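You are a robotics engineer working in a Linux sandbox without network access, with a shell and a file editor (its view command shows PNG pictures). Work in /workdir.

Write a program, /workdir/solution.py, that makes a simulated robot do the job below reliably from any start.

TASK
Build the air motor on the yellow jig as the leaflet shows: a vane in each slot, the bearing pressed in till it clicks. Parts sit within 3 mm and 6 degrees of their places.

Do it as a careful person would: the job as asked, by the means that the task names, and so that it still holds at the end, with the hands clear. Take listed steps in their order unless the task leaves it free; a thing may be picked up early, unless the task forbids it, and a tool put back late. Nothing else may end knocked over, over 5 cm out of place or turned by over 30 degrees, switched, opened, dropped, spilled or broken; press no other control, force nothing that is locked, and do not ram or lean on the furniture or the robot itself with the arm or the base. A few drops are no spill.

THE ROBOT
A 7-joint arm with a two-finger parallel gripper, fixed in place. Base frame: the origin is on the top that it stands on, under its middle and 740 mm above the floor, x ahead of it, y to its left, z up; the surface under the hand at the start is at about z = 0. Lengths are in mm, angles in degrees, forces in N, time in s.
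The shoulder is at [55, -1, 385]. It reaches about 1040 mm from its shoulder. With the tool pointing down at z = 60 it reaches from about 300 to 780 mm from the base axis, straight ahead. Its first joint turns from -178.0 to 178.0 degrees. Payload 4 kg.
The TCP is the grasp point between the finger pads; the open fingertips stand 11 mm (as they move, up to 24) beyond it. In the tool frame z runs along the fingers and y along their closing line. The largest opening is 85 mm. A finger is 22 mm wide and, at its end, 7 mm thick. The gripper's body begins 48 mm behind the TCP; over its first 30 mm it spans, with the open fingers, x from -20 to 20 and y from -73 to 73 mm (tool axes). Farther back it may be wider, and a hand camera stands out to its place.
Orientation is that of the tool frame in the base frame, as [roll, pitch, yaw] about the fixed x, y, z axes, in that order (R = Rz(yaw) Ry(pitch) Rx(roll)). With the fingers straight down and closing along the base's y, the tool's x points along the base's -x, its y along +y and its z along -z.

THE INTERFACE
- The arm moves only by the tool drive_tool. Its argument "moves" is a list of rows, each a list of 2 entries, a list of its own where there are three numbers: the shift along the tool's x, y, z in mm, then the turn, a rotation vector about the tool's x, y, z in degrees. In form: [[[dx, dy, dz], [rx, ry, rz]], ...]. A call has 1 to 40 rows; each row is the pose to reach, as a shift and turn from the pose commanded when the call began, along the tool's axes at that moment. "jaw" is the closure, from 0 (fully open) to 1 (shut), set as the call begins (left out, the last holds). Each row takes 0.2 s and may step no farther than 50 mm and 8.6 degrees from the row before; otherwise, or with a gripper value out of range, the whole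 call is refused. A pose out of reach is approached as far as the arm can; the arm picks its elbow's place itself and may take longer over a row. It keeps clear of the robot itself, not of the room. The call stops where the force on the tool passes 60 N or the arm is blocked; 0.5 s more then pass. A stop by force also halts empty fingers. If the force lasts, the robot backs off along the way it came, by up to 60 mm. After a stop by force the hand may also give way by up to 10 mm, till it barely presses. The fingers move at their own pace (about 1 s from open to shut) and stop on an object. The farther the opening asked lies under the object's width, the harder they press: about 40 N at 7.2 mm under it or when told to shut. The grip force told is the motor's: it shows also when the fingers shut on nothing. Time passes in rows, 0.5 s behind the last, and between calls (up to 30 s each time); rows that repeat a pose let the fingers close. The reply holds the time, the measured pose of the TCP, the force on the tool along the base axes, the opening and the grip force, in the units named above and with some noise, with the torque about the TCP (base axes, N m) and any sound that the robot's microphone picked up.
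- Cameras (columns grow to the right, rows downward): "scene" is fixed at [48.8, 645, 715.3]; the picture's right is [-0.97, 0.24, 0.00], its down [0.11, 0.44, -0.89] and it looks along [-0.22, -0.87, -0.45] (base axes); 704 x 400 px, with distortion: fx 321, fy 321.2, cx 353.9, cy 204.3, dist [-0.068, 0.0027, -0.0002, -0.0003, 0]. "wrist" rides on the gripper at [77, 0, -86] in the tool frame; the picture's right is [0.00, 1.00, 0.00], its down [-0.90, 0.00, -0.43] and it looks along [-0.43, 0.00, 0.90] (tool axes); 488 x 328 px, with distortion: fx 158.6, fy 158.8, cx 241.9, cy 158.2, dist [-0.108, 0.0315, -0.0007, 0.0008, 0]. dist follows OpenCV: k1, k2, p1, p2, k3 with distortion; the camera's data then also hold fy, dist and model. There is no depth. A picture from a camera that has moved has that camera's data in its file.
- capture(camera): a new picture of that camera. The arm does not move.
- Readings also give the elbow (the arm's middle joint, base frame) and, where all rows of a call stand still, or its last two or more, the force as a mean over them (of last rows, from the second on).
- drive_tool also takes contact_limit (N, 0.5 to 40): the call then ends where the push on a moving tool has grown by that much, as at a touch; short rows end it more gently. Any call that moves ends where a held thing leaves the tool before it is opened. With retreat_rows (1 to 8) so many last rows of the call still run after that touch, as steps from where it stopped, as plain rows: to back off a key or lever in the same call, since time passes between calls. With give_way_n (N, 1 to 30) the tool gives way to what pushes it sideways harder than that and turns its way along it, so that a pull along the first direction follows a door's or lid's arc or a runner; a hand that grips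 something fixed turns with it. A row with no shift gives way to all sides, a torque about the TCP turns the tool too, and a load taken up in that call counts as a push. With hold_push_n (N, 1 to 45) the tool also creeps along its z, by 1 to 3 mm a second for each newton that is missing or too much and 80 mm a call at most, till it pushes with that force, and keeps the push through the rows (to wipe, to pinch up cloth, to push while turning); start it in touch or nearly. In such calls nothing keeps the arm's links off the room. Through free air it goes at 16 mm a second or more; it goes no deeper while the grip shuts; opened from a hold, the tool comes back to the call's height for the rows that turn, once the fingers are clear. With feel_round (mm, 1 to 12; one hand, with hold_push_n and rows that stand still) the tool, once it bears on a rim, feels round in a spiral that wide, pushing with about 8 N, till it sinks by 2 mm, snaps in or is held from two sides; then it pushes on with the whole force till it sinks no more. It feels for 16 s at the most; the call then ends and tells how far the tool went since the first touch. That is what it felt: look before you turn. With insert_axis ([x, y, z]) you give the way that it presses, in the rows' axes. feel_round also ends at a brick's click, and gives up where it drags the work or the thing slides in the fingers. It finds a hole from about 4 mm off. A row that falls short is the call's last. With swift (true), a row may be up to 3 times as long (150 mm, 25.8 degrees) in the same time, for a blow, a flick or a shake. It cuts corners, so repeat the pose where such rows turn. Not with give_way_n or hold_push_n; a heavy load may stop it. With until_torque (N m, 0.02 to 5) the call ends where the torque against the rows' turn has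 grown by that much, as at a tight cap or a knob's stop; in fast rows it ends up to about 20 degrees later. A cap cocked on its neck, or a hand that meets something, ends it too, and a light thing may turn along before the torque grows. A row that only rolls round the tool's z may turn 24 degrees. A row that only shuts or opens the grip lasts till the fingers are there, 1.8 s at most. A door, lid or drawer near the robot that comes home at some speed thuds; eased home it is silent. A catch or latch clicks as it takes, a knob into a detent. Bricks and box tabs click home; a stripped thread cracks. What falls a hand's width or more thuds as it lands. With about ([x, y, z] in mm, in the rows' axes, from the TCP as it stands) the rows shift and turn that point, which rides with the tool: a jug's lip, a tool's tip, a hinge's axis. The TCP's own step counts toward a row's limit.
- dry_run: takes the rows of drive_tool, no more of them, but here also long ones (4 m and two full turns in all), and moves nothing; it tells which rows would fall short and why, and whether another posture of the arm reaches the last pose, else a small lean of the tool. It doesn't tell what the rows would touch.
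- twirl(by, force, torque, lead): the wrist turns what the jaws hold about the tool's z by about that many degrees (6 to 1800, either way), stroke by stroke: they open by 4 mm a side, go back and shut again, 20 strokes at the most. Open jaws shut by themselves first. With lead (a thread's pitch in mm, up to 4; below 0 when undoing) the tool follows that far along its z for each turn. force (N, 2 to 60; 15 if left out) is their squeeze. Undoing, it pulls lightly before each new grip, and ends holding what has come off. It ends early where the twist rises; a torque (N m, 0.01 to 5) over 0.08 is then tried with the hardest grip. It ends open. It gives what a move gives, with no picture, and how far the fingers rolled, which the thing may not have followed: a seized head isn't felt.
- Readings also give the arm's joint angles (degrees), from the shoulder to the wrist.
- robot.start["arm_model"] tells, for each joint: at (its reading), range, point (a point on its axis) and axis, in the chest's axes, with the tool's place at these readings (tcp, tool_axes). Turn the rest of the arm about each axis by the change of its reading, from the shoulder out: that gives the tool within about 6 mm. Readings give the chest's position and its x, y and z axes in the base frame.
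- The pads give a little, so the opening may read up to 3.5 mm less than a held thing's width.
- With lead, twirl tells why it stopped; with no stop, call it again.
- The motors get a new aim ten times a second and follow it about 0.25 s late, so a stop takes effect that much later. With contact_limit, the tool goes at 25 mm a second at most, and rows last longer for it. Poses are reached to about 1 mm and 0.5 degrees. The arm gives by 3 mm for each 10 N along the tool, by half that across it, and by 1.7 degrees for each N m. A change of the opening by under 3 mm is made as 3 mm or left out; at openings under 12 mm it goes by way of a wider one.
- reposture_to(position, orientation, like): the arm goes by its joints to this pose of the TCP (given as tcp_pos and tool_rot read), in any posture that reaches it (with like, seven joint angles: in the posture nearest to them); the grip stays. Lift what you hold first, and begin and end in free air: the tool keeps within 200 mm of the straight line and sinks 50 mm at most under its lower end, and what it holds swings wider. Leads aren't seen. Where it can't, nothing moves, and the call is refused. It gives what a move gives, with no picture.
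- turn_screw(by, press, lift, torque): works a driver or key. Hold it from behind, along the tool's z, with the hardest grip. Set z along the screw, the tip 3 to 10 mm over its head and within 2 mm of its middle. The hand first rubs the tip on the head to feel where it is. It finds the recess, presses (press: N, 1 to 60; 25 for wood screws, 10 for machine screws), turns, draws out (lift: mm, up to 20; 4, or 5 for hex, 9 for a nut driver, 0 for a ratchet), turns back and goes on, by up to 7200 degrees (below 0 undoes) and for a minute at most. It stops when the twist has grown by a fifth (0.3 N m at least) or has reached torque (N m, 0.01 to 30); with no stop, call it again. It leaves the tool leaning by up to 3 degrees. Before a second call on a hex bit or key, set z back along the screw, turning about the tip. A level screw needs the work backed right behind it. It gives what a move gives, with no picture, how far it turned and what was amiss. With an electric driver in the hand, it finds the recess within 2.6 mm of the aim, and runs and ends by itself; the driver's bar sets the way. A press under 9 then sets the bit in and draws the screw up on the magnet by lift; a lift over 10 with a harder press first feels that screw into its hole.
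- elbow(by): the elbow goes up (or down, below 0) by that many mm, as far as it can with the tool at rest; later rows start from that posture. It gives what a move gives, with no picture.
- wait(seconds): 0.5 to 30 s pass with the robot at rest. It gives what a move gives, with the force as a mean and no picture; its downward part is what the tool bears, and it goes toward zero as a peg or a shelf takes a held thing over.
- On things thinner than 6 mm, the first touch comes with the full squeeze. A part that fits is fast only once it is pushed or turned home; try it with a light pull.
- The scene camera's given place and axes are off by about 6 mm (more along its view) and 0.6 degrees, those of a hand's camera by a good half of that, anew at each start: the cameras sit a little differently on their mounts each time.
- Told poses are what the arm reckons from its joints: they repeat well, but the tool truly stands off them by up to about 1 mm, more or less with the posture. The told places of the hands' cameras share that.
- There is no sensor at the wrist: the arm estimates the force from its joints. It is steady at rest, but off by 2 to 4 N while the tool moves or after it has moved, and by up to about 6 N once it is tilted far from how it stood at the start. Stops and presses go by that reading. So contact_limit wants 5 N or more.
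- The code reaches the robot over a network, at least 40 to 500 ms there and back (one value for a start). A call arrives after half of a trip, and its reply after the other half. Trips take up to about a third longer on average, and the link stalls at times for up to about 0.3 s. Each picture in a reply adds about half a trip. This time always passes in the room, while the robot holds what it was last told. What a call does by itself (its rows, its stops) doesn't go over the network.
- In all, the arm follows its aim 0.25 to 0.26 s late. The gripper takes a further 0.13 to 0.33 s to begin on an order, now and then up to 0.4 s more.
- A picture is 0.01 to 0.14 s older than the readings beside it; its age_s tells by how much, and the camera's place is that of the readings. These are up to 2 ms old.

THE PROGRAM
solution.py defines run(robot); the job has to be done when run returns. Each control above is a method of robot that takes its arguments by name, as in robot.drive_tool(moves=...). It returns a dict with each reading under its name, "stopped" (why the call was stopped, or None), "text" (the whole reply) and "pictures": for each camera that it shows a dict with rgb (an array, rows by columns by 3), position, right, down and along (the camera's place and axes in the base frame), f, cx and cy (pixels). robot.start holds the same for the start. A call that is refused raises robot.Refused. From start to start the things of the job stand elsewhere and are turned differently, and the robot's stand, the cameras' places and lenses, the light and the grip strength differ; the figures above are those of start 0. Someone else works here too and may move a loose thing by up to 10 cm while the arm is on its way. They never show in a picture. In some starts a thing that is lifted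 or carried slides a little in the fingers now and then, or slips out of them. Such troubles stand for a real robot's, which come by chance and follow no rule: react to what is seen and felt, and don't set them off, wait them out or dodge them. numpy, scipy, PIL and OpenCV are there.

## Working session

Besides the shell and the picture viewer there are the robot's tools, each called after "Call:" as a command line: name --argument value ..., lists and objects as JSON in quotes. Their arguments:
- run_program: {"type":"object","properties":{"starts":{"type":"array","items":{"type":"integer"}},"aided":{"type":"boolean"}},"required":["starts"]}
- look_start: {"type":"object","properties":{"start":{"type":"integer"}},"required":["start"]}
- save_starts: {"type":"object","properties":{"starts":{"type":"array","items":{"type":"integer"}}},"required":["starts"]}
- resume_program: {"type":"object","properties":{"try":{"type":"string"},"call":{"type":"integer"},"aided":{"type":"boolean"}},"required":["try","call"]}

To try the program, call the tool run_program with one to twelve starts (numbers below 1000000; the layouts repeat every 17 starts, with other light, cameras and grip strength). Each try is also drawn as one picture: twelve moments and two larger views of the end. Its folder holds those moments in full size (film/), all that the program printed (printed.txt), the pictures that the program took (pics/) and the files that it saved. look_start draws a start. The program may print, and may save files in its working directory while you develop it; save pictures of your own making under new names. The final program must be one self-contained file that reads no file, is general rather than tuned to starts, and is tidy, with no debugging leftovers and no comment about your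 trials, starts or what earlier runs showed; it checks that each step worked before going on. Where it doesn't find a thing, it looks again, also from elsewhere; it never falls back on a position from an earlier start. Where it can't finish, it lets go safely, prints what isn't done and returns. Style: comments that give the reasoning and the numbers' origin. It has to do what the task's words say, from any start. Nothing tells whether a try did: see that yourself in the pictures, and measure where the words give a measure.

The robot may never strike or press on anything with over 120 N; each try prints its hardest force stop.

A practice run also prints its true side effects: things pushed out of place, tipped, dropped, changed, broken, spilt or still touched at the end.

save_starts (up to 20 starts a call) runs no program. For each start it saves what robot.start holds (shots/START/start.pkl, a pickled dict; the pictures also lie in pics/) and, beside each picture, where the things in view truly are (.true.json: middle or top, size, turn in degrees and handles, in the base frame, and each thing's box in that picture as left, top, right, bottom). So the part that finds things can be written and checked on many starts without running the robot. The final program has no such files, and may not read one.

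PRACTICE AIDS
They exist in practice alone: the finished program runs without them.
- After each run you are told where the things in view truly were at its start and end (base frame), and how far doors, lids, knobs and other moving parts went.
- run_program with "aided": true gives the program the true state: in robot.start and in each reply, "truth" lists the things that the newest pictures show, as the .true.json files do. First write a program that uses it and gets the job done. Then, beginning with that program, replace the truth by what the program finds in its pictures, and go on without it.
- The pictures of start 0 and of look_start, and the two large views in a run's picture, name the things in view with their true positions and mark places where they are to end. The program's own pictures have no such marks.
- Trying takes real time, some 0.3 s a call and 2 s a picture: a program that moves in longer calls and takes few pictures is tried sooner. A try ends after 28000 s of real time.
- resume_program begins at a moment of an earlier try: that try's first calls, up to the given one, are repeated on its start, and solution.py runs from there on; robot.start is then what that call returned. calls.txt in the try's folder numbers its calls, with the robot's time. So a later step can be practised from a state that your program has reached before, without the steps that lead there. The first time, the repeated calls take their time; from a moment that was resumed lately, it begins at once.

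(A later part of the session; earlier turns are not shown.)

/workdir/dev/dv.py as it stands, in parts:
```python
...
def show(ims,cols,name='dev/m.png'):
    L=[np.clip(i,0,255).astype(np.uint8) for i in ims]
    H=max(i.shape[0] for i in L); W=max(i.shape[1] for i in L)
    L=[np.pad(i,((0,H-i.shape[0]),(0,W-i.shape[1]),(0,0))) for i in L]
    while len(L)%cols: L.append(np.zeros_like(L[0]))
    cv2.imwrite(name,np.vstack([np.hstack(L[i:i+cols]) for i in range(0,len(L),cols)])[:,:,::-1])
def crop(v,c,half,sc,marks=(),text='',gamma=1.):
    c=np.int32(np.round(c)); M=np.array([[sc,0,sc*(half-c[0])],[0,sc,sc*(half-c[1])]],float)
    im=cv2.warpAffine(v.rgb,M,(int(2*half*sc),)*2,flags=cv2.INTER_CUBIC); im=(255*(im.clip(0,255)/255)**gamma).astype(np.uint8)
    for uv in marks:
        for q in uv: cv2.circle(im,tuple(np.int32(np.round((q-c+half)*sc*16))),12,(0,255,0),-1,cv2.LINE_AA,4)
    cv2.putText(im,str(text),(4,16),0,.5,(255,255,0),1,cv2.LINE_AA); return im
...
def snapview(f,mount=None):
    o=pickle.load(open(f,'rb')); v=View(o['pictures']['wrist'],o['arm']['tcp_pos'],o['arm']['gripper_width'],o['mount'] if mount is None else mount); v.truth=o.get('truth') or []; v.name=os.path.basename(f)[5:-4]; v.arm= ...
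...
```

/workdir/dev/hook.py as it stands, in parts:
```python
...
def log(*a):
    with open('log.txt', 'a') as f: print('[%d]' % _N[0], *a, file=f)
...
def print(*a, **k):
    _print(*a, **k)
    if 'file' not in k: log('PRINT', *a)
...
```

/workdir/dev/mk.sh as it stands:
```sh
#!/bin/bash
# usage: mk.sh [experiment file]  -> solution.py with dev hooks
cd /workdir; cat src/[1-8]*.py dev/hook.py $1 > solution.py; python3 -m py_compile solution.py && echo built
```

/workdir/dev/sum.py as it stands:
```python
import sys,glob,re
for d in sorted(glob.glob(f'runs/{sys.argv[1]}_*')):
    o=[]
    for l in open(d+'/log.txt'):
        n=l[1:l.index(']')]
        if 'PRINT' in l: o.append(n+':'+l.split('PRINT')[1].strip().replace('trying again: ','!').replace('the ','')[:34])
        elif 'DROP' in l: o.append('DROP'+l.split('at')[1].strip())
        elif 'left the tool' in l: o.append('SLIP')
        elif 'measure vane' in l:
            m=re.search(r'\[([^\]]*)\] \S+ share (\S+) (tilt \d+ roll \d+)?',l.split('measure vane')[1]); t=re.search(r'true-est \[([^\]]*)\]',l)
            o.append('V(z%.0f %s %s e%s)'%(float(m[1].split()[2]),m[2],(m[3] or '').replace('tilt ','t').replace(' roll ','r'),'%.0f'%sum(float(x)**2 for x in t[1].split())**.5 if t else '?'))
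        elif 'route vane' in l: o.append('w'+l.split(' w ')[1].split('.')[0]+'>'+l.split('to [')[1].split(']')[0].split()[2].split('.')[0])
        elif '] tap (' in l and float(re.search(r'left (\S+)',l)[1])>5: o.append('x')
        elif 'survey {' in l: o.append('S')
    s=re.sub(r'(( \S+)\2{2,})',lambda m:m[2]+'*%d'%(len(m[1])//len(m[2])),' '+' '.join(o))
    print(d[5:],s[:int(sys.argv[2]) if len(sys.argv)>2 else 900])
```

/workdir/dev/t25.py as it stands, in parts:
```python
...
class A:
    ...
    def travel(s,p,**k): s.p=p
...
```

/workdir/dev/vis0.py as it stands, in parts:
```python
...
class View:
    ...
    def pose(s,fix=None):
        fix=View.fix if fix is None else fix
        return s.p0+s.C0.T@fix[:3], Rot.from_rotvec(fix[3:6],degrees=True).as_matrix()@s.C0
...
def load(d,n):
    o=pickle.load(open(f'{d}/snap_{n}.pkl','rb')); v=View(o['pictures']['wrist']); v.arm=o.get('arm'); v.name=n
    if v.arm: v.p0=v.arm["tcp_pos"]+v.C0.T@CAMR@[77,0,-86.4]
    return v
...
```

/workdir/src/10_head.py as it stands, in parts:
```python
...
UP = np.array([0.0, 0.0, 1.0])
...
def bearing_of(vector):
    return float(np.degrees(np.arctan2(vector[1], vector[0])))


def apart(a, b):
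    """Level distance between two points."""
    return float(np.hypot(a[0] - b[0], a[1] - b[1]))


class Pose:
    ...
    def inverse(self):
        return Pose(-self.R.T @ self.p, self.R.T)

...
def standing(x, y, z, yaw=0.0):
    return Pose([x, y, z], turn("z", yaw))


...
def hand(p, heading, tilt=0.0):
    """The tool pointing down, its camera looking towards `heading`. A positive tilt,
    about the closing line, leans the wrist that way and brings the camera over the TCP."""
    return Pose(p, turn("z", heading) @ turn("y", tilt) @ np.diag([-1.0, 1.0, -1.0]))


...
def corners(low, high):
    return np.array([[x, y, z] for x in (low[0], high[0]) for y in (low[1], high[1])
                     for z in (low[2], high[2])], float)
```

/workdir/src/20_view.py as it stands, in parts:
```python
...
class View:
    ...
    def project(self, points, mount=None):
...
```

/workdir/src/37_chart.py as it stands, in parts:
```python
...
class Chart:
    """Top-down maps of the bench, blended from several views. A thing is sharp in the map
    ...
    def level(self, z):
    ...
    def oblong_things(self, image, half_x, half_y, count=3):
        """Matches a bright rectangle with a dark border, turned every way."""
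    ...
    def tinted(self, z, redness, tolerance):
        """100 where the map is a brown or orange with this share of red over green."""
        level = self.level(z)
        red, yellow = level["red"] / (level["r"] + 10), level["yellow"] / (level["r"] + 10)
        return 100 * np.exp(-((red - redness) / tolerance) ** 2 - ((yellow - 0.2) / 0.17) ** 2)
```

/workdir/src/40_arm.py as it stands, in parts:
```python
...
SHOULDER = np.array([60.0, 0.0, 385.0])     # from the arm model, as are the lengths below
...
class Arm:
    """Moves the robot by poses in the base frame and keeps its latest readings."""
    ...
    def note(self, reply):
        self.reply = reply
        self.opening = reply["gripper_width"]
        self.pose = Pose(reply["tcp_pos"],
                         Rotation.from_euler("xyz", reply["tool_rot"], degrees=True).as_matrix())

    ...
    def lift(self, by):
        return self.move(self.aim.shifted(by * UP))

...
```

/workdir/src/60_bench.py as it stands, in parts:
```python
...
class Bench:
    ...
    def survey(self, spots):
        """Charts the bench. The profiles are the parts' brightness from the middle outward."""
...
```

```bash
cd /workdir && cat > dev/joints.py <<'E'
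import sys,glob,pickle,numpy as np
np.set_printoptions(suppress=True,linewidth=200,precision=0)
d=sys.argv[1]; a,b=int(sys.argv[2]),int(sys.argv[3])
for f in sorted(glob.glob(d+'/snap_*.pkl')):
    n=f.split('snap_')[1][:-4]
    if a<=int(n[:3])<=b:
        o=pickle.load(open(f,'rb'))['arm']; print(n[:24].ljust(24),np.array(o['joint angles']),np.array(o['elbow']),np.array(o['tcp_pos']),np.array(o['tool_rot']))
E
python3 dev/joints.py runs/023_start11 52 61; sed -n 44,51p runs/023_start11/log.txt | cut -c1-200; python3 dev/joints.py runs/023_start10 128 141;  python3 dev/joints.py runs/023_start10 170 188
python3 - <<'E'
import glob,pickle,numpy as np
for d in sorted(glob.glob('runs/02[13]_start*')):
    J=np.array([pickle.load(open(f,'rb'))['arm']['joint angles']+pickle.load(open(f,'rb'))['arm']['elbow'] for f in sorted(glob.glob(d+'/snap_*.pkl'))])
    print(d,len(J),'j3',J[:,2].min(),J[:,2].max(),'j5',J[:,4].min(),J[:,4].max(),'j6',J[:,5].min(),J[:,5].max(),'elbow z',J[:,9].min())
o=pickle.load(open('shots/0/start.pkl','rb')); print(o['arm_model'])
E
```

```text
052_look_down_on-survey  [ 12.  42.  39. 104. -50.  34.  43.] [340.  54. 694.] [ 582. -119.  176.] [-180.  -15.  -13.]
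053_look_down_on-survey  [  9.  60.  41.  62. -44.  56.  24.] [425.  49. 588.] [ 761. -102.  176.] [-180.  -15.   -8.]
054_look_down_on-survey  [ 26.  60.  39.  62. -42.  55.  23.] [394. 151. 592.] [760. 113. 176.] [-180.  -15.    9.]
055_views_of-measure     [ 30.  56.  37.  88. -40.  50.  30.] [365. 170. 619.] [591.  90. 105.] [180.   0.  10.]
056_views_of-measure     [ 38.  61.  55.  93. -58.  58. -43.] [358. 220. 585.] [572.  63. 105.] [-180.   -0.  -80.]
057_views_of-measure     [ 21.  50.  15.  92. -18.  40. 102.] [362. 111. 656.] [564. 109. 106.] [-180.   -0.  100.]
058_tap_in-bring         [  -8.   77.  -56.   64. -131. -110.  164.] [464. -62. 485.] [476.  41. 149.] [180.  45.  30.]
059_views_of-look_into_m [ -33.   56.  -62.  115. -114.  -54.  120.] [ 346. -196.  623.] [449.  40. 134.] [180.   0.   6.]
060_views_of-look_into_m [-38.  87. -97. 115. -95. -95. 108.] [ 386. -265.  410.] [450.  40. 134.] [180.   0.   6.]
061_views_of-look_into_m [-38.  88. -97. 115. -95. -96. 108.] [ 386. -265.  408.] [450.  40. 134.] [180.   0.   6.]
[57] measure vane [569.7  85.7   1.5] -140.8 share 0.96 tilt 90 roll 0 | true-est [0.3 0.3 0.5] yaw -0 tilt 90
[57] route vane w 10.0 21.0 to [456.3  29.1  71. ] [(-63, 45), (24, -45)]
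[57] take: left 1.0 err [0.5 0.  1. ] F [-2.6, 0.6, 3.9]
[57]   shut 9.9
[58]   hover | true-est [ 1.2 -0.4  0.2] yaw 0 tilt 178
[58] tap (0.0, 0.0) z 71 left -1.2 F [-0.2 -2.2  0.3]
[59]   short: [ 0.5 -0.4  0.8]  [-34.7, 98.2, -108.1, 115.5, -90.1, -109.7, 175.3] 
[59] PRINT trying again: the arm stopped on its way
128_look_down_on-survey  [-39.  19.  19. 136. -13.  26.  14.] [162. -91. 783.] [ 219. -220.  192.] [180.  -0. -54.]
129_look_down_on-survey  [-35.  20.  17. 133. -12.  28.  13.] [177. -89. 779.] [ 253. -217.  192.] [-180.   -0.  -49.]
130_look_down_on-survey  [ -8.  24.   3. 136. -11.   6.  11.] [227. -30. 770.] [413. -68. 176.] [180. -15. -11.]
131_look_down_on-survey  [-17.  38.   7. 103. -11.  25.  10.] [305. -81. 718.] [ 558. -199.  176.] [-180.  -15.  -22.]
132_look_down_on-survey  [-41.  34.   9. 112. -16.  20.  15.] [ 234. -158.  734.] [ 394. -359.  176.] [-180.  -15.  -47.]
133_look_down_on-survey  [-38.  52.  14.  72. -16.  43.  11.] [ 317. -207.  645.] [ 535. -473.  176.] [-180.  -15.  -45.]
134_look_down_on-survey  [-22.  56.  11.  62. -13.  48.   7.] [ 381. -137.  619.] [ 688. -322.  176.] [-180.  -15.  -27.]
135_views_of-measure     [-44.  51.  14.  88. -16.  43.  12.] [ 291. -233.  648.] [ 384. -422.  105.] [180.   0. -53.]
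136_views_of-measure     [-34.  53.  36.  94. -41.  47. -55.] [ 339. -193.  634.] [ 350. -418.  105.] [ 180.   -0. -143.]
137_views_of-measure     [-55.  49.  -9.  93.  11.  39.  78.] [ 236. -265.  660.] [ 389. -389.  106.] [-180.    0.   37.]
138_views_of-look_into_m [  2.  40.  36. 119. -43.  34.  42.] [333.   5. 705.] [ 414. -149.  133.] [-180.    0.  -23.]
139_views_of-look_into_m [ 15.  49.  58. 120. -60.  48. -33.] [371.  77. 658.] [ 415. -148.  133.] [-180.    0. -113.]
140_views_of-measure     [-16.  53.  39.  96. -43.  47.  36.] [ 384. -100.  634.] [ 447. -317.  107.] [-180.    0.  -39.]
141_views_of-measure     [ -8.  60.  58. 101. -61.  57. -38.] [422. -58. 591.] [ 421. -320.  107.] [-180.    0. -129.]
170_views_of-measure     [ -3.  50.  43. 109. -51.  42.  46.] [385. -24. 651.] [ 437. -226.  106.] [-180.   -0.  -31.]
171_views_of-measure     [  4.  58.  61. 114. -66.  54. -28.] [418.  15. 606.] [ 405. -234.  106.] [ 180.   -0. -121.]
172_views_of-measure     [-13.  42.  21. 113. -28.  30. 112.] [333. -68. 697.] [ 432. -190.  115.] [180.   0.  59.]
173_views_of-look_into_m [ -48.   42.  -36.  117. -136.  -35.  139.] [ 243. -211.  699.] [ 417. -147.  135.] [-180.   -0.  -22.]
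174_views_of-look_into_m [ -36.   38.  -19.  117. -155.  -29.   66.] [ 264. -157.  718.] [ 418. -148.  134.] [ 180.    0. -113.]
175_views_of-measure     [ -62.   56.  -40.   94. -135.  -48.  144.] [ 216. -308.  626.] [ 452. -316.  108.] [180.  -0. -39.]
176_views_of-measure     [ -54.   49.  -21.   98. -154.  -38.   70.] [ 239. -259.  664.] [ 426. -318.  108.] [-180.    0. -129.]
177_look_down_on-survey  [ -34.   41.  -67.  125. -138.  -56.  132.] [ 278. -160.  708.] [324.  53. 204.] [-180.   10.   12.]
178_look_down_on-survey  [ -96.   29.  -55.  135. -137.  -35.  134.] [  30. -198.  755.] [ 216. -220.  192.] [-180.   -0.  -55.]
179_look_down_on-survey  [ -90.   32.  -55.  131. -136.  -38.  133.] [  52. -215.  747.] [ 251. -217.  192.] [-180.   -0.  -49.]
180_look_down_on-survey  [ -44.   32.  -45.  135. -102.  -23.  103.] [ 210. -158.  745.] [411. -67. 176.] [-180.  -15.  -11.]
181_look_down_on-survey  [ -52.   48.  -48.  102. -120.  -41.  130.] [ 247. -249.  668.] [ 556. -199.  176.] [-180.  -15.  -22.]
182_look_down_on-survey  [ -77.   42.  -44.  111. -121.  -33.  128.] [ 117. -274.  699.] [ 392. -359.  177.] [-180.  -15.  -47.]
183_look_down_on-survey  [ -66.   60.  -47.   72. -127.  -53.  147.] [ 199. -334.  600.] [ 532. -472.  177.] [180. -15. -45.]
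184_look_down_on-survey  [ -46.   64.  -49.   62. -127.  -58.  152.] [ 315. -278.  570.] [ 686. -321.  177.] [-180.  -15.  -27.]
185_views_of-measure     [ -77.   60.  -44.   88. -132.  -53.  144.] [ 134. -353.  601.] [ 378. -421.  106.] [-180.    0.  -53.]
186_views_of-measure     [ -70.   51.  -23.   94. -153.  -40.   70.] [ 167. -307.  652.] [ 345. -417.  106.] [-180.    0. -143.]
187_views_of-look_into_m [-67.  86. -96. 116. -96. -93. 107.] [ 215. -390.  419.] [ 417. -148.  135.] [-180.    0.  -22.]
188_views_of-look_into_m [-67.  81. -91. 116. -98. -86.  18.] [ 211. -387.  456.] [ 417. -148.  135.] [ 180.    0. -113.]
runs/021_start0 78 j3 -70.6 9.8 j5 5.1 69.3 j6 9.9 81.1 elbow z 462.9
runs/021_start1 271 j3 -77.3 76.6 j5 -81.4 82.3 j6 3.2 116.3 elbow z 445.0
runs/021_start2 117 j3 -68.4 7.3 j5 -0.6 76.7 j6 5.2 67.8 elbow z 530.0
runs/021_start3 606 j3 -110.0 19.8 j5 -15.5 122.9 j6 11.1 102.8 elbow z 359.1
runs/021_start4 76 j3 -28.8 51.9 j5 -62.8 19.1 j6 4.6 64.8 elbow z 532.1
runs/021_start5 117 j3 -71.2 42.3 j5 -38.3 77.9 j6 8.8 79.6 elbow z 457.1
runs/021_start6 529 j3 -109.4 61.8 j5 -126.0 65.9 j6 -99.2 62.9 elbow z 379.1
runs/021_start7 108 j3 -83.7 16.0 j5 -8.1 94.1 j6 -8.4 86.4 elbow z 429.9
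runs/021_start8 51 j3 -71.2 12.1 j5 2.5 79.5 j6 8.7 63.9 elbow z 548.9
runs/021_start9 75 j3 -74.4 2.1 j5 -3.0 71.9 j6 9.4 107.7 elbow z 380.0
runs/023_start10 296 j3 -109.2 64.4 j5 -155.1 55.4 j6 -99.2 61.5 elbow z 380.2
runs/023_start11 74 j3 -98.4 61.8 j5 -130.9 9.5 j6 -110.4 69.0 elbow z 399.0
runs/023_start12 258 j3 -63.5 100.9 j5 -85.5 65.4 j6 -22.8 110.3 elbow z 429.0
runs/023_start13 317 j3 -41.1 62.7 j5 -70.0 42.3 j6 -5.9 66.1 elbow z 533.9
runs/023_start14 144 j3 -80.1 3.7 j5 -0.6 96.6 j6 4.5 108.8 elbow z 402.0
runs/023_start15 563 j3 -24.9 56.7 j5 -61.8 22.2 j6 3.7 68.7 elbow z 533.0
runs/023_start16 308 j3 -73.9 41.9 j5 -38.7 80.1 j6 3.3 81.7 elbow z 459.0
runs/023_start8 111 j3 -70.9 2.8 j5 -0.1 80.5 j6 4.0 69.5 elbow z 534.1
{'at': [-77.88, 32.97, -0.46, 82.25, 0.29, 64.76, -102.64], 'range': [[-175.0, 175.0], [-126.0, 126.0], [-175.0, 175.0], [2.0, 145.0], [-175.0, 175.0], [-117.0, 117.0], [-175.0, 175.0]], 'point': [[60.0, 0.0, -128.3], [54.7, -1.1, 0.0], [72.6, -114.4, 176.5], [102.8, -225.0, 353.1], [150.3, -407.6, 264.3], [171.4, -501.1, 219.1], [171.6, -501.1, 51.7]], 'axis': [[0.0, 0.0, 1.0], [0.9777, 0.21, 0.0], [-0.1143, 0.5321, -0.8389], [0.9762, 0.2167, 0.0044], [-0.1979, 0.8828, 0.4261], [0.9758, 0.2188, -0.0001], [0.0, 0.0003, 1.0]], 'slides': [False, False, False, False, False, False, False], 'tcp': [171.6, -501.1, -90.4], 'tool_axes': [[-1.0, 0.0001, 0.0], [0.0001, 1.0, -0.0003], [0.0, -0.0003, -1.0]]}
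```

```bash
cd /workdir && grep -n "" runs/023_start11/calls.txt | cut -c1-110 | sed -n '150,175p'; ls runs/023_start11 | head -8; wc -l runs/023_start11/calls.txt
```

```text
150:150 289.8 s capture
151:151 294.4 s drive_tool
152:152 296.2 s drive_tool
153:153 296.3 s capture
154:154 302.9 s drive_tool
155:155 305.0 s drive_tool
156:156 309.6 s drive_tool
157:157 310.7 s drive_tool
158:158 312.1 s drive_tool
159:159 316.6 s drive_tool
160:160 319.0 s drive_tool
161:161 319.1 s capture
162:162 320.1 s drive_tool
163:163 322.4 s drive_tool
164:164 323.6 s drive_tool
165:165 324.5 s drive_tool
166:166 328.9 s drive_tool
167:167 328.9 s capture
168:168 332.6 s drive_tool
169:169 335.7 s drive_tool
170:170 335.7 s capture
171:171 338.7 s drive_tool
172:172 341.9 s drive_tool
173:173 341.9 s capture
174:174 345.1 s drive_tool
175:175 348.2 s drive_tool
calls.txt
film
film.png
log.txt
pics
printed.txt
snap_001_measure_jig-__init__.pkl
snap_002_measure_jig-__init__.pkl
214 runs/023_start11/calls.txt
```

```bash
cd /workdir && cat > dev/e11.py <<'E'
def run(robot):
    a = Arm(robot)
    def s(tag):
        r = a.reply; log(tag, 't', r['clock'], np.array(r['joint angles']), np.array(r['elbow']), 'p', a.pose.p, 'err', a.pose.p - a.aim.p, r['tool_rot'], r.get('stopped'))
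    s('start'); log(list(a.reply.keys()))
    a.lift(60); s('lift')
    a.note(robot.elbow(by=400)); s('elbow'); log(a.reply['text'])
    a.lift(10); s('lift')
    a.lift(100); s('lift')
    g = hand(a.aim.p, bearing_of(a.aim.p - SHOULDER) + 180)
    az = bearing_of(a.aim.p - SHOULDER)
    a.note(robot.reposture_to(position=g.p.tolist(), orientation=Rotation.from_matrix(g.R).as_euler('xyz', degrees=True).tolist(), like=[az, 30, 0, 90, 0, 60, 0])); a.aim = g
    s('repost'); log(a.reply['text'])
    a.lift(-10); s('lift')
    a.travel(hand(a.aim.p - 100 * UP, az + 180 + 120)); s('tw')
    a.travel(hand(a.aim.p, az + 180 - 120)); s('tw')
    a.note(robot.elbow(by=400)); s('elbow'); log(a.reply['text'])
    a.lift(10); s('lift')
    a.note(robot.elbow(by=400)); s('elbow'); log(a.reply['text'])
E
dev/mk.sh dev/e11.py
```

```text
built
```

Call:
resume_program --try "023_start11" --call 170

```text
start 11: the program ran to its end; ended at 376 s after 12 calls; force stops 0; side effects: none; picture: runs/024_start11/film.png
truly, at the start (base frame, mm): slotted rotor middle [451.0, 175.0, 38.0], turned 68.0 degrees; motor cylinder middle [291.0, -107.0, 19.0], turned -58.0 degrees; fibre vane middle [590.0, -10.0, 25.0], turned 90.0 degrees; fibre vane middle [626.0, -10.0, 25.0], turned 90.0 degrees; fibre vane middle [662.0, -10.0, 25.0], turned 90.0 degrees; fibre vane middle [698.0, -10.0, 25.0], turned 90.0 degrees; fibre vane middle [734.0, -10.0, 25.0], turned 90.0 degrees; end plate middle [792.0, 176.0, 8.0], turned -160.0 degrees; rotor bearing middle [668.0, -120.0, 4.0], turned 109.0 degrees; leaflet middle [501.0, 369.0, 133.0], turned 4.0 degrees; rotor block middle [250.0, 100.0, 15.0], turned 0.0 degrees; vane rack middle [680.0, -10.0, 10.0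], turned 0.0 degrees
truly, at the end (base frame, mm): slotted rotor middle [450.0, 40.0, 58.0], turned 120.0 degrees; motor cylinder middle [450.0, 40.0, 61.0], turned 0.0 degrees; fibre vane middle [697.0, -10.0, 25.0], turned 90.0 degrees; fibre vane middle [733.0, -10.0, 25.0], turned 90.0 degrees; fibre vane middle [769.0, -10.0, 25.0], turned 90.0 degrees; end plate middle [792.0, 176.0, 8.0], turned -160.0 degrees; rotor bearing middle [668.0, -120.0, 4.0], turned 109.0 degrees; rotor block middle [250.0, 100.0, 15.0], turned 0.0 degrees; vane rack middle [679.0, -10.0, 10.0], turned 0.0 degrees; leaflet middle [501.0, 369.0, 133.0], turned 4.0 degrees
```

```bash
cd /workdir && cut -c1-260 runs/024_start11/log.txt
```

```text
[0] start t 335.7 [-37.5  87.4 -96.7 115.2 -95.3 -95.1 107.8] [ 385.9 -265.   410. ] p [449.5  39.9 134.1] err [0. 0. 0.] [179.9, 0.1, 5.9] None
[0] ['stopped', 'text', 'clock', 'tcp_pos', 'tool_rot', 'wrist_force', 'ft_torque', 'gripper_width', 'grasp_force', 'joint angles', 'elbow', 'chest position', 'chest axes', 'taken', 'pictures', 'arm_model']
[0] lift t 337.3 [ -37.4   81.3 -102.4  112.7 -103.   -98.   108.8] [ 382.  -261.8  455.1] p [449.5  39.8 194.9] err [ 0.  -0.1  0.8] [179.9, 0.1, 5.9] None
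[0] elbow t 341.2 [  -7.7   30.3  -18.6  113.6 -164.9  -38.6  165.4] [268.  -34.  748.9] p [449.5  39.9 194.7] err [0.  0.  0.6] [179.9, 0.1, 5.9] None
[0] clock: 341.2
tcp_pos: [449.5, 39.9, 194.7]
tool_rot: [179.9, 0.1, 5.9]
wrist_force: [-0.3, 0.6, 1.5]
ft_torque: [-0.1, 0.05, -0.22]
gripper_width: 85.1
grasp_force: 0.0
joint angles: [-7.7, 30.3, -18.6, 113.6, -164.9, -38.6, 165.4]
elbow: [268.0, -34.0, 748.9]
out of reach, approached as far as the arm can: row 1
chest position: [0.1, -0.1, 384.9]
chest axes: [[1.0, 0.0, 0.0], [0.0, 1.0, 0.0], [0.0, 0.0, 1.0]]
[0] lift t 342.1 [  -8.3   29.1  -19.5  113.  -165.3  -40.3  165.8] [259.9 -35.1 752.7] p [449.6  40.3 204.8] err [0.1 0.4 0.7] [179.9, 0.1, 5.9] None
[0] lift t 344.1 [ -29.2   25.2  -48.5  104.1 -158.5  -60.5  158.4] [209.1 -91.9 768. ] p [449.8  39.7 304.9] err [ 0.3 -0.2  0.8] [179.9, 0.1, 5.9] None
[0] repost t 360.1 [ -2.5  18.3 -10.3 105.1   3.5  57.   -3.4] [190.9 -11.  785. ] p [449.6  40.1 303.9] err [ 0.1  0.2 -0.2] [-179.7, 0.1, 5.7] None
[0] clock: 360.1
tcp_pos: [449.6, 40.1, 303.9]
tool_rot: [-179.7, 0.1, 5.7]
wrist_force: [-0.5, 1.5, 1.3]
ft_torque: [-0.16, 0.01, -0.04]
gripper_width: 85.1
grasp_force: 0.1
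joint angles: [-2.5, 18.3, -10.3, 105.1, 3.5, 57.0, -3.4]
elbow: [190.9, -11.0, 785.0]
chest position: [0.1, -0.1, 384.9]
chest axes: [[1.0, 0.0, 0.0], [0.0, 1.0, 0.0], [0.0, 0.0, 1.0]]
[0] lift t 361.1 [ -2.3  19.2 -10.1 106.    3.7  55.3  -3.7] [197.1 -10.9 782.9] p [449.5  39.9 294.1] err [0. 0. 0.] [-179.7, 0.1, 5.7] None
[0] tw t 365.5 [-20.4  34.4 -37.  113.1  30.1  42.3  91.3] [278.  -88.2 734. ] p [449.3  39.9 194.1] err [-0.2  0.  -0. ] [-180.0, -0.2, 125.9] None
[0] tw t 373.4 [ 27.7  30.7  30.5 115.  -23.6  40.3 -96.6] [256.  96. 745.] p [449.6  39.9 194.1] err [ 0.1  0.  -0. ] [180.0, -0.1, -114.2] None
[0] elbow t 374.6 [  20.8   29.4   20.8  114.7  -16.2   38.6 -103.9] [257.   69.  750.1] p [449.7  39.9 194.3] err [0.2 0.  0.2] [180.0, 0.0, -114.2] None
[0] clock: 374.6
tcp_pos: [449.7, 39.9, 194.3]
tool_rot: [180.0, 0.0, -114.2]
wrist_force: [-1.2, 1.3, 0.9]
ft_torque: [-0.16, -0.1, -0.13]
gripper_width: 85.1
grasp_force: 0.0
joint angles: [20.8, 29.4, 20.8, 114.7, -16.2, 38.6, -103.9]
elbow: [257.0, 69.0, 750.1]
out of reach, approached as far as the arm can: row 1
chest position: [0.1, -0.1, 384.9]
chest axes: [[1.0, 0.0, 0.0], [0.0, 1.0, 0.0], [0.0, 0.0, 1.0]]
[0] lift t 375.6 [  21.4   28.1   21.5  114.3  -15.5   40.3 -104.5] [249.   68.1 755.2] p [449.3  39.6 204.6] err [-0.2 -0.3  0.5] [180.0, 0.0, -114.2] None
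[0] elbow t 376.4 [  21.4   28.2   21.5  114.2  -15.5   40.3 -104.5] [249.   68.1 755.2] p [449.3  39.6 204.3] err [-0.2 -0.3  0.2] [180.0, 0.0, -114.2] None
[0] clock: 376.4
tcp_pos: [449.3, 39.6, 204.3]
tool_rot: [180.0, 0.0, -114.2]
wrist_force: [-1.0, 1.7, 1.5]
ft_torque: [-0.17, -0.02, -0.2]
gripper_width: 85.1
grasp_force: 0.1
joint angles: [21.4, 28.2, 21.5, 114.2, -15.5, 40.3, -104.5]
elbow: [249.0, 68.1, 755.2]
out of reach, approached as far as the arm can: row 1
chest position: [0.1, -0.1, 384.9]
chest axes: [[1.0, 0.0, 0.0], [0.0, 1.0, 0.0], [0.0, 0.0, 1.0]]
```

```bash
cd /workdir && python3 dev/sum.py 023 700; grep -n -B6 -A8 "plate is not" runs/023_start14/log.txt | cut -c1-200; cat dev/t24.py
```

```text
023_start10  S w3>47 DROP0.34 32:!dropped on purpose S V(z2 0.83 t90r0 e1) 47:!there is no room to take hold of  S V(z2 0.65 t90r0 e1) 62:!there is no room to take hold of  S V(z2 0.67 t90r0 e1) 77:!there is no room to take hold of  S V(z2 0.71 t90r0 e1) 92:!there is no room to take hold of  S V(z2 0.78 t90r0 e1) 107:!there is no room to take hold of  S V(z2 0.68 t90r0 e1) w38>1 S V(z2 0.89 t90r0 e1) w10>71 137:!vane is not in fingers S V(z2 0.98 t90r0 e1) w10>109 w3>47 DROP0.43 157:!dropped on purpose S V(z9 0.98 t67r0 e2) w10>1 S 186:!arm stopped on its way S 200:!arm stopped on its way S 213:!arm stopped on its way S 227:!arm stopped on its way S 241:!arm stopped on its way S 255:!arm stopped on its 
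023_start11  S w3>47*3 DROP0.21 42:!dropped on purpose S V(z2 0.96 t90r0 e1) w10>71 59:!arm stopped on its way 60:!arm stopped on its way 61:!arm stopped on its way 62:!arm stopped on its way 63:!arm stopped on its way 64:!arm stopped on its way 65:!arm stopped on its way 66:!arm stopped on its way 67:!arm stopped on its way 68:!arm stopped on its way 69:!arm stopped on its way 70:!arm stopped on its way 71:!arm stopped on its way 72:!arm stopped on its way 73:!arm stopped on its way 74:!arm stopped on its way 74:Stopped: not all six vanes are in.
023_start12  S w3>47 DROP0.28 32:!dropped on purpose S V(z2 0.83 t90r0 e1) 47:!there is no room to take hold of  S V(z2 0.79 t90r0 e1) 62:!there is no room to take hold of  S V(z4 0.46 t82r0 e21) V(z18 0.20 t78r0 e18) V(z13 0.27 t80r0 e25) V(z8 0.45 t71r0 e49) S V(z6 0.50 t77r0 e19) V(z20 0.44 t90r0 e15) V(z20 0.35 t90r0 e18) V(z20 0.30 t90r0 e17) 107:!can't find vane S V(z2 0.48 t90r0 e19) V(z20 0.18 t90r0 e18) V(z10 0.37 t90r0 e50) V(z14 0.29 t77r0 e24) S V(z2 0.83 t90r0 e1) w38>1 S V(z2 0.94 t90r0 e1) w10>71 w3>47 DROP0.93 163:!dropped on purpose V(z82 0.64 t90r0 e1) w38>1 S V(z2 0.88 t90r0 e1) w10>109 w3>47 DROP0.13 188:!dropped on purpose S V(z2 0.88 t90r0 e1) w10>71 w3>47 DROP0.05 208:!dropped on 
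023_start13  S w3>47 DROP0.11 32:!dropped on purpose S V(z5 0.71 t90r90 e1) w3>5 47:!fingers met something on way to v S V(z5 0.73 t90r90 e1) w3>5 62:!fingers met something on way to v S V(z5 0.73 t90r90 e1) w3>5 77:!fingers met something on way to v S V(z5 0.71 t90r90 e1) w3>5 92:!fingers met something on way to v S V(z5 0.74 t90r90 e0) w3>5 107:!fingers met something on way to v S V(z5 0.76 t90r90 e0) w3>5 122:!fingers met something on way to v S V(z5 0.70 t90r90 e0) w3>5 137:!fingers met something on way to v S V(z5 0.70 t90r90 e1) w3>5 152:!fingers met something on way to v S V(z5 0.71 t90r90 e0) w3>5 167:!fingers met something on way to v S V(z5 0.70 t90r90 e1) w3>5 182:!fingers met something on wa
023_start14  S w3>47 DROP0.67 32:!dropped on purpose S V(z2 0.95 t90r0 e1) w10>1 S V(z2 0.92 t90r0 e1) w10>71 w3>47 DROP0.20 67:!dropped on purpose S V(z2 0.90 t90r0 e1) w10>109 w3>47 DROP0.15 87:!dropped on purpose S V(z2 0.93 t90r0 e?) w10>71 w3>47*3 122:!end plate is not in fingers S 144:The motor is built.
023_start15  S w3>47 DROP0.43 32:!dropped on purpose S V(z20 0.27 t78r0 e19) V(z30 0.51 t90r0 e207) V(z5 0.64 t90r90 e1) w3>5 SLIP 53:!arm stopped on its way S V(z12 0.33 t67r67 e28) V(z20 0.27 t90r0 e18) V(z13 0.31 t90r90 e27) V(z30 0.50 t90r0 e206) S V(z5 0.72 t90r90 e1) 89:!there is no room to take hold of  S V(z12 0.33 t66r66 e26) V(z19 0.29 t82r0 e21) V(z30 0.51 t90r0 e206) V(z20 0.36 t90r0 e21) S V(z5 0.76 t90r90 e1) 125:!there is no room to take hold of  S V(z13 0.32 t90r90 e26) V(z13 0.31 t90r90 e27) V(z20 0.33 t90r0 e23) V(z5 0.73 t90r90 e1) 149:!there is no room to take hold of  S V(z15 0.26 t83r83 e26) V(z20 0.33 t90r0 e21) V(z20 0.29 t90r0 e23) V(z5 0.68  e1) 173:!there is no room to take ho
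023_start16  S w3>47 DROP0.58 32:!dropped on purpose S V(z5 0.90 t79r0 e1) 47:!there is no room to take hold of  S V(z5 0.89 t79r0 e1) 62:!there is no room to take hold of  S V(z5 0.85 t80r0 e1) 77:!there is no room to take hold of  S V(z5 0.87 t79r0 e1) 92:!there is no room to take hold of  S V(z5 0.80 t80r0 e1) 107:!there is no room to take hold of  S V(z5 0.90 t79r0 e1) 122:!there is no room to take hold of  S V(z5 0.91 t79r0 e1) 137:!there is no room to take hold of  S V(z5 0.86 t80r0 e1) 152:!there is no room to take hold of  S V(z5 0.90 t80r0 e1) 167:!there is no room to take hold of  S V(z5 0.82 t80r0 e1) 182:!there is no room to take hold of  S V(z5 0.89 t80r0 e1) 197:!there is no room to take h
023_start8  S w3>47*4 DROP0.00 47:!dropped on purpose w3>47 51:!vane is not in fingers w3>47 55:!vane is not in fingers w3>47 59:!vane is not in fingers w3>47 63:!vane is not in fingers w3>47 67:!vane is not in fingers w3>47 71:!vane is not in fingers w3>47 75:!vane is not in fingers w3>47 79:!vane is not in fingers w3>47 83:!vane is not in fingers w3>47 87:!vane is not in fingers w3>47 91:!vane is not in fingers w3>47 95:!vane is not in fingers w3>47 99:!vane is not in fingers w3>47 103:!vane is not in fingers w3>47 107:!vane is not in fingers w3>47 111:!vane is not in fingers 111:Stopped: not all six vanes are in.
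95-[118] tap (0.0, 0.0) z 47 left -0.4 F [ 2.5 -0.9 -0.2]
96-[120] motor [-0.1 -0.2] yaw -1.6 share 0.92 [47, 32, 36, 33, 40, 35] litter 0.00 | V 55:13.3 117:12.4 179:12.7 240:13.3 299:12.6 357:13.5
97-[122] measure end plate [ 724.6 -509.1    7.5] 165.6 share 0.86  | true-est [0.4 0.1 0.5] yaw 0 tilt 0
98-[122] route end plate w 32.8 46 to [ 452.5 -183.6   80. ] [(-22, 30), (116, 30)]
99-[122] take: left -0.1 err [-0.3 -0.4 -0.1] F [-1.8, 0.8, 0.0]
100-[122]   shut 0.0
101:[122] PRINT trying again: the end plate is not in the fingers
102-[124] measure end plate [ 720.1 -512.1    7.5] 100.0 share 0.00  | true-est [31.9 92.1  0.5] yaw 67 tilt 0
103-[132] survey {'end plate': [0.85, 0.47], 'bearing': [0.58, 0.26], 'vane': [0.21, 0.19], 'rack': [0.83, 0.22], 'block': [0.86, 0.44]}
104-[134] measure end plate [ 751.6 -420.1    7.5] 166.6 share 0.90  | true-est [0.4 0.1 0.5] yaw 0 tilt 0
105-[134] route end plate w 32.8 46 to [ 452.5 -183.6   80. ] [(-27, 30), (116, 30)]
106-[134] take: left -0.7 err [ 0.2 -0.4 -0.7] F [-0.3, 1.7, -0.3]
107-[134]   shut 32.8
108-[135]   hold first share 0.85 shift [-0.1  0.5 -0.1] turn [-0.2  0.   0.3] | true-est [ 0.4 -0.9  0.5] yaw 0 tilt 0
109-[136]   hold hover share 0.74 shift [-1.3 -0.5  1.8] turn [-0.7  0.2 -1.1] | true-est [-0.7  0.8 -0.6] yaw 1 tilt 0
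exec(open('dev/dv.py').read())
for d,ns in (('021_start3',('045','046')),('021_start3',('060','061')),('021_start6',('126','127')),('021_start1',('088','089')),('021_start1',('045','046')),('021_start1',('064','065')),('021_start3',('047','048'))):
    V=[snapview(glob.glob(f'runs/{d}/snap_{n}*')[0]) for n in ns]
    l=[l for l in open(f'runs/{d}/log.txt') if l.startswith('[%d] measure vane'%int(ns[1]))][0]
    x=[float(a) for a in l.split('[')[2].split(']')[0].split()]
    T=[t for v in V for t in v.truth if t['name']=='fibre vane']; t=min(T,key=lambda t:apart(t['centre'],x)); t0=time.time()
    p,sh=measure_fallen_vane(V,VANE,lying(np.array(t['centre'])*[1,1,0]+[4,-3,0],19,0,90))
    G=grips_on(VANE,p)
    print(d[4:],ns[0],t['centre'],t['tilt'],'sh %.2f err %s tilt %.0f roll %.0f'%(sh,np.round(p(19*UP)-t['centre'],1),np.degrees(np.arccos(p.R[2,2])),np.degrees(np.arcsin(abs(p.R[2,0])))),'%.1fs'%(time.time()-t0), 'lowest', np.round(sorted(set(np.round([(p@g.pose)(hand_points(g.width)[hand_points(g.width)[:,2]>0])[:,2].min() for g in G],1)))[:4],1), max((p@g.pose).R[2,2] for g in G).round(2), set(round(np.linalg.det(g.pose.R)) for g in G))
```

```bash
cd /workdir && cat >> dev/dv.py <<'E'
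import re
def run_jig(d):
    l=[l for l in open(d+'/log.txt') if '] jig ' in l][0]; m=re.search(r'jig \[([^\]]*)\] (\S+)',l)
    J=standing(*map(float,m[1].split()),float(m[2]))
    for f in sorted(glob.glob(d+'/snap_*survey.pkl'))[:8]:
        for t in pickle.load(open(f,'rb')).get('truth') or []:
            if t['name']=='leaflet': return J if J.inverse()(t['centre'])[1]>0 else standing(*J.p,J.yaw+180)
def groups(d,tag):
    F=sorted(glob.glob(d+'/snap_*.pkl')); G=[]; ends={int(l[1:l.index(']')]) for l in open(d+'/log.txt') if '] '+tag in l}
    cur=[]
    for f in F:
        n=int(f.split('snap_')[1][:3])
        cur=cur+[f] if ('survey' if tag=='survey' else 'views_of-measure') in f else []
        if n in ends and cur: G.append(cur if tag=='survey' else cur[-3:]); cur=[]
    return G
def things(V):
    T={}; vanes=[]
    for v in V:
        for t in v.truth:
            if t['name']=='fibre vane':
                if not any(np.linalg.norm(np.subtract(t['centre'],u['centre']))<2 for u in vanes): vanes.append(t)
            else: T[t['name']]=t
    return T,vanes
E
cat > dev/t26.py <<'E'
exec(open('dev/dv.py').read())
cases=[]
for d in sorted(glob.glob('runs/02[123]_start*')):
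    J=run_jig(d)
    if J is None: continue
    seen=[]
    for g in groups(d,'survey')[1:]:
        tr=[pickle.load(open(f,'rb')).get('truth') or [] for f in g]
        class X: pass
        V=[]
        for t in tr: x=X(); x.truth=t; V.append(x)
        T,vanes=things(V)
        st=[t for t in vanes if 20<t['tilt']<160]
        if not st: continue
        key=(tuple(np.round(np.array(st[0]['centre'])/4)),len(g))
        if key in seen: continue
        seen.append(key); cases.append((d,g)); print(d[5:],g[0].split('snap_')[1][:3],len(g),[(np.round(J.inverse()(t['centre'])).astype(int).tolist(),t['tilt']) for t in st])
pickle.dump(cases,open('dev/strays.pkl','wb'))
E
python3 dev/t26.py
```

```text
021_start1 037 8 [([-119, -81, 2], 90)]
021_start1 056 8 [([75, 78, 2], 90)]
021_start1 080 8 [([236, 28, 2], 90)]
021_start3 037 8 [([71, 23, 8], 70)]
021_start3 051 9 [([71, 23, 8], 70)]
021_start6 037 8 [([28, -115, 5], 90)]
021_start6 051 9 [([28, -115, 5], 90)]Traceback (most recent call last):
  File "/workdir/dev/t26.py", line 7, in <module>
    for g in groups(d,'survey')[1:]:
             ~~~~~~^^^^^^^^^^^^
  File "<string>", line 57, in groups
ValueError: invalid literal for int() with base 10: 'h.p'
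```

```bash
cd /workdir && sed -i "s/n=int(f.split('snap_')\[1\]\[:3\])/n=int(f.split('snap_')[1][:3]) if f.split('snap_')[1][:3].isdigit() else -1/" dev/dv.py && python3 dev/t26.py
```

```text
021_start1 037 8 [([-119, -81, 2], 90)]
021_start1 056 8 [([75, 78, 2], 90)]
021_start1 080 8 [([236, 28, 2], 90)]
021_start3 037 8 [([71, 23, 8], 70)]
021_start3 051 9 [([71, 23, 8], 70)]
021_start6 037 8 [([28, -115, 5], 90)]
021_start6 051 9 [([28, -115, 5], 90)]
023_start10 037 8 [([69, -86, 2], 90)]
023_start10 127 8 [([142, -218, 2], 90)]
023_start10 142 8 [([140, -225, 2], 90)]
023_start10 162 8 [([47, -49, 7], 71)]
023_start10 177 8 [([139, -221, 2], 90)]
023_start11 047 8 [([120, 45, 2], 90)]
023_start12 037 8 [([153, -22, 2], 90)]
023_start12 087 9 [([153, -22, 2], 90)]
023_start12 148 8 [([101, 141, 2], 90)]
023_start12 173 8 [([2, -139, 2], 90)]
023_start12 193 8 [([229, 3, 2], 90)]
023_start12 213 8 [([305, -25, 21], 90)]
023_start13 037 8 [([8, -84, 5], 90)]
023_start14 037 8 [([-10, -95, 2], 90)]
023_start14 052 8 [([-20, -240, 2], 90)]
023_start14 072 8 [([122, -16, 2], 90)]
023_start14 092 8 [([88, -109, 2], 90)]
023_start15 037 8 [([-6, -55, 5], 90)]
023_start15 058 8 [([-7, -54, 5], 90)]
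023_start15 078 9 [([-7, -54, 5], 90)]
023_start16 037 8 [([76, 0, 6], 99)]
```

```bash
cd /workdir && cat > dev/t27.py <<'E'
exec(open('dev/dv.py').read())
from multiprocessing import Pool
def one(c):
    d,g=c; J=run_jig(d); V=[snapview(f) for f in g]; T,vanes=things(V)
    st=[t for t in vanes if 20<t['tilt']<160][0]
    for v in V:
        for t in vanes:
            if t['tilt']<20 or t['tilt']>160:
                p=standing(t['centre'][0],t['centre'][1],t['centre'][2]-19,t['yaw'])
                if p.p[2]>20: continue
                pts=p(corners((-7,-3.5,13),(7,3.5,40)))
                cv2.fillConvexPoly(v.clear,cv2.convexHull(np.int32(v.project(pts).clip(-2000,2000).round())),0)
    ch=Chart(V,J); out=[]; ims=[]
    for z in (3.,8.,19.):
        im=ch.tinted(z,0.45,0.15)
        C=ch.oblong_things(im,19,5,8); D=[apart(p.p,st['centre']) for s,p in C]
        k=[i for i,x in enumerate(D) if x<15]
        oth=[(s,p) for (s,p),x in zip(C,D) if x>25]
        out.append('%s %.2f/%.2f%s'%(k[0] if k else '-',C[k[0]][0] if k else 0,oth[0][0],'' if oth[0][0]<.35 else str(np.round(J.inverse()(oth[0][1].p)[:2]).astype(int).tolist())))
        if z==8:
            q=np.int32((J.inverse()(st['centre'])[:2]+[450,400])/1.5); L=ch.level(z)
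            ims=[np.dstack([im*2.5]*3)[q[1]-50:q[1]+50,q[0]-50:q[0]+50][::-1], np.dstack([L['r'],L['r']-L['red'],L['b']])[q[1]-50:q[1]+50,q[0]-50:q[0]+50][::-1]]
    return d[5:]+' %d z%.0f '%(len(g),st['centre'][2])+' | '.join(out),np.hstack(ims)
R=Pool(6).map(one,pickle.load(open('dev/strays.pkl','rb')))
for r in R: print(r[0])
show([r[1] for r in R],6)
E
nproc; python3 dev/t27.py
```

```text
2
021_start1 8 z2 0 0.80/0.55[244, 315] | 0 0.79/0.58[243, 311] | 0 0.71/0.59[250, 307]
021_start1 8 z2 0 0.80/0.55[244, 315] | 0 0.78/0.58[243, 311] | 0 0.65/0.60[250, 307]
021_start1 8 z2 0 0.79/0.56[244, 315] | 0 0.80/0.59[243, 311] | 0 0.66/0.59[250, 307]
021_start3 8 z8 0 0.65/0.21 | 0 0.67/0.22 | 0 0.64/0.31
021_start3 9 z8 0 0.67/0.52[201, 320] | 0 0.68/0.42[198, 322] | 0 0.63/0.42[-60, 126]
021_start6 8 z5 0 0.54/0.26 | 0 0.53/0.24 | 1 0.31/0.32
021_start6 9 z5 0 0.55/0.29 | 0 0.54/0.30 | 3 0.23/0.37[-9, -64]
023_start10 8 z2 0 0.82/0.46[224, 340] | 0 0.82/0.47[230, 343] | 0 0.73/0.46[239, 349]
023_start10 8 z2 0 0.72/0.45[220, 338] | 0 0.71/0.47[230, 343] | 0 0.61/0.45[239, 349]
023_start10 8 z2 0 0.72/0.44[222, 338] | 0 0.71/0.48[228, 341] | 0 0.67/0.45[236, 347]
023_start10 8 z7 0 0.68/0.45[224, 340] | 0 0.68/0.47[230, 341] | 0 0.66/0.46[239, 349]
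023_start10 8 z2 0 0.71/0.45[222, 338] | 0 0.71/0.49[228, 341] | 0 0.67/0.46[236, 347]
023_start11 8 z2 0 0.70/0.50[200, 339] | 0 0.68/0.49[225, 314] | 2 0.36/0.55[202, 330]
023_start12 8 z2 0 0.74/0.25 | 0 0.71/0.26 | 0 0.53/0.39[90, -21]
023_start12 9 z2 0 0.74/0.27 | 0 0.72/0.25 | 0 0.73/0.32
023_start12 8 z2 0 0.66/0.26 | 0 0.62/0.28 | 5 0.21/0.38[134, -3]
023_start12 8 z2 0 0.41/0.24 | 0 0.38/0.26 | 6 0.23/0.39[90, -19]
023_start12 8 z2 0 0.71/0.26 | 0 0.68/0.28 | 0 0.41/0.39[88, -19]
023_start12 8 z21 0 0.34/0.25 | 0 0.49/0.27 | 0 0.48/0.39[88, -19]
023_start13 8 z5 0 0.77/0.26 | 0 0.78/0.23 | 0 0.42/0.38[282, -214]
023_start14 8 z2 0 0.78/0.20 | 0 0.75/0.23 | 0 0.62/0.43[423, -63]
023_start14 8 z2 0 0.68/0.20 | 0 0.68/0.22 | 0 0.62/0.44[423, -63]
023_start14 8 z2 0 0.76/0.19 | 0 0.73/0.21 | 2 0.36/0.44[425, -62]
023_start14 8 z2 0 0.77/0.22 | 0 0.76/0.23 | 0 0.43/0.41[419, -62]
023_start15 8 z5 1 0.25/0.28 | 1 0.28/0.30 | - 0.00/0.40[398, -16]
023_start15 8 z5 1 0.28/0.29 | 1 0.30/0.30 | - 0.00/0.42[392, -15]
023_start15 9 z5 0 0.59/0.22 | 0 0.58/0.21 | 0 0.43/0.34
023_start16 8 z6 0 0.68/0.47[239, 341] | 0 0.71/0.48[240, 344] | 0 0.68/0.52[236, 329]
```

View /workdir/dev/m.png

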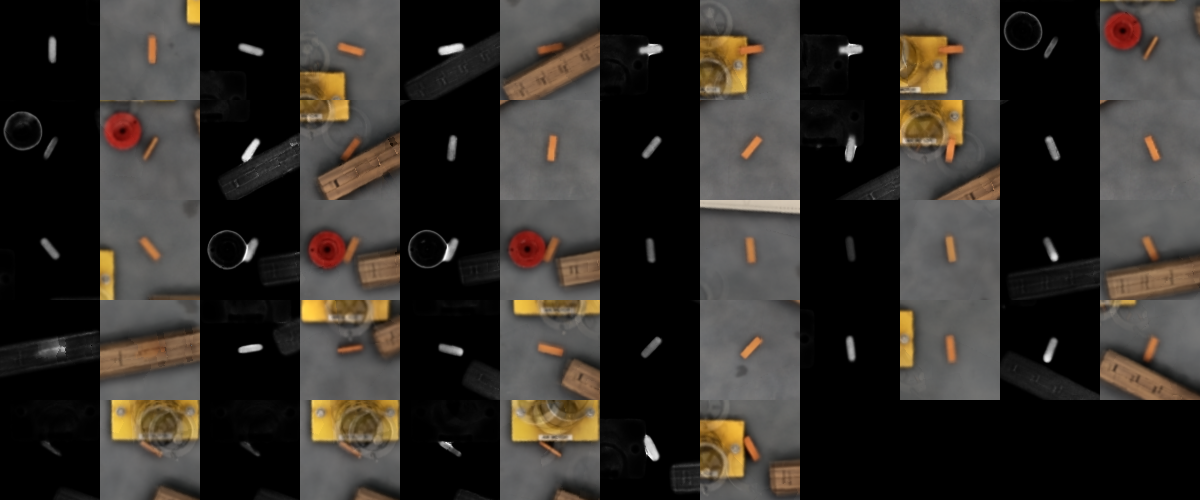

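```bash
cd /workdir && sed -n 28,38p runs/023_start13/log.txt | cut -c1-200; grep -n -A6 "w 3.0 14.0 to.* 5" runs/023_start15/log.txt | cut -c1-220 | head -12;  grep -n -A5 "measure vane" runs/023_start10/log.txt | sed -n '/\[137\]/p' | cut -c1-220; cat > dev/t28.py <<'E'
exec(open('dev/dv.py').read())
ims=[]
for d,ns in (('023_start13',(45,46,47)),('023_start15',(51,52,53)),('023_start16',(45,46,47))):
    for n in ns:
        v=snapview(glob.glob(f'runs/{d}/snap_{n:03d}*')[0]); t=[t for t in v.truth if t['name']=='fibre vane' and 20<t['tilt']<160]
        if t: ims.append(crop(v,v.project(t[0]['centre']),40,3.5,text=d[4:]))
show(ims,5)
E
python3 dev/t28.py
```

```text
[36] measure rack [ 571.2 -275.9   -0. ] -21.4 share 0.91 [-2, 21, 17, 16, 16, 17]
[44] survey {'end plate': [0.85, 0.5], 'bearing': [0.43, 0.21], 'vane': [0.77, 0.31], 'rack': [0.72, 0.28], 'block': [0.84, 0.5]}
[47] measure vane [ 434.7 -212.5    5. ] 145.0 share 0.71 tilt 90 roll 90 | true-est [-0.7 -0.5 -0. ] yaw 89 tilt 90
[47] route vane w 3.0 14.0 to [ 376.1 -257.8    5. ] [(-5, 0), (4, 0)]
[47] take: left 5.8 err [ 0.7 -2.3  5.8] F [-0.4, -0.6, -2.0]
[47] PRINT trying again: the fingers met something on the way to the vane
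[49] motor [-0.  -0.3] yaw 0.0 share 0.88 [-3, -1, -2, -3, -2, -2] litter -0.02 | V 
[51] measure rack [ 571.3 -275.6   -0. ] -21.3 share 0.94 [-2, 17, 20, 17, 17, 18]
[59] survey {'end plate': [0.85, 0.5], 'bearing': [0.46, 0.23], 'vane': [0.77, 0.3], 'rack': [0.72, 0.28], 'block': [0.84, 0.5]}
[62] measure vane [ 434.1 -212.3    5. ] -35.3 share 0.73 tilt 90 roll 90 | true-est [-0.1 -0.7 -0. ] yaw 89 tilt 90
[62] route vane w 3.0 14.0 to [ 345.1 -235.9    5. ] [(-6, 0), (4, 0)]
33:[53] route vane w 3.0 14.0 to [477.9  67.1   5. ] [(-22, -30), (3, -30)]
34-[53] take: left 0.2 err [0.1 0.2 0.2] F [-0.7, 0.3, 0.5]
35-[53]   shut 3.2
36-[53]   short: [ -18.9 -173.4   28.6] stopped in row 5: the held thing left the tool; the commanded pose is now the measured one [44.4, 60.2, 31.4, 80.1, -31.3, 79.5, 7.5] 
37-[53] PRINT trying again: the arm stopped on its way
38-[55] motor [-0.1 -0.4] yaw 0.7 share 0.91 [-1, -1, 0, -1, -2, 0] litter -0.02 | V 
39-[57] measure rack [553.  227.8   0. ] -155.1 share 0.91 [16, 15, 19, 16, 18, -2]
62:[137] measure vane [ 364.6 -402.6    1.5] 127.7 share 0.89 tilt 90 roll 0 | true-est [-0.6 -0.4  0.5] yaw 0 tilt 90
63-[137] route vane w 10.0 21.0 to [ 404.6 -151.5   71. ] [(-92, 45), (128, -45)]
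64-[137] take: left 0.8 err [3.4 0.3 0.8] F [2.1, -0.1, 5.0]
65-[137]   shut 0.0
66-[137]   short: [-2.4 -2.4 -3.7]  [6.8, 97.8, 78.1, 78.4, -49.0, 66.0, -84.9] 
67-[137] PRINT trying again: the vane is not in the fingers
```

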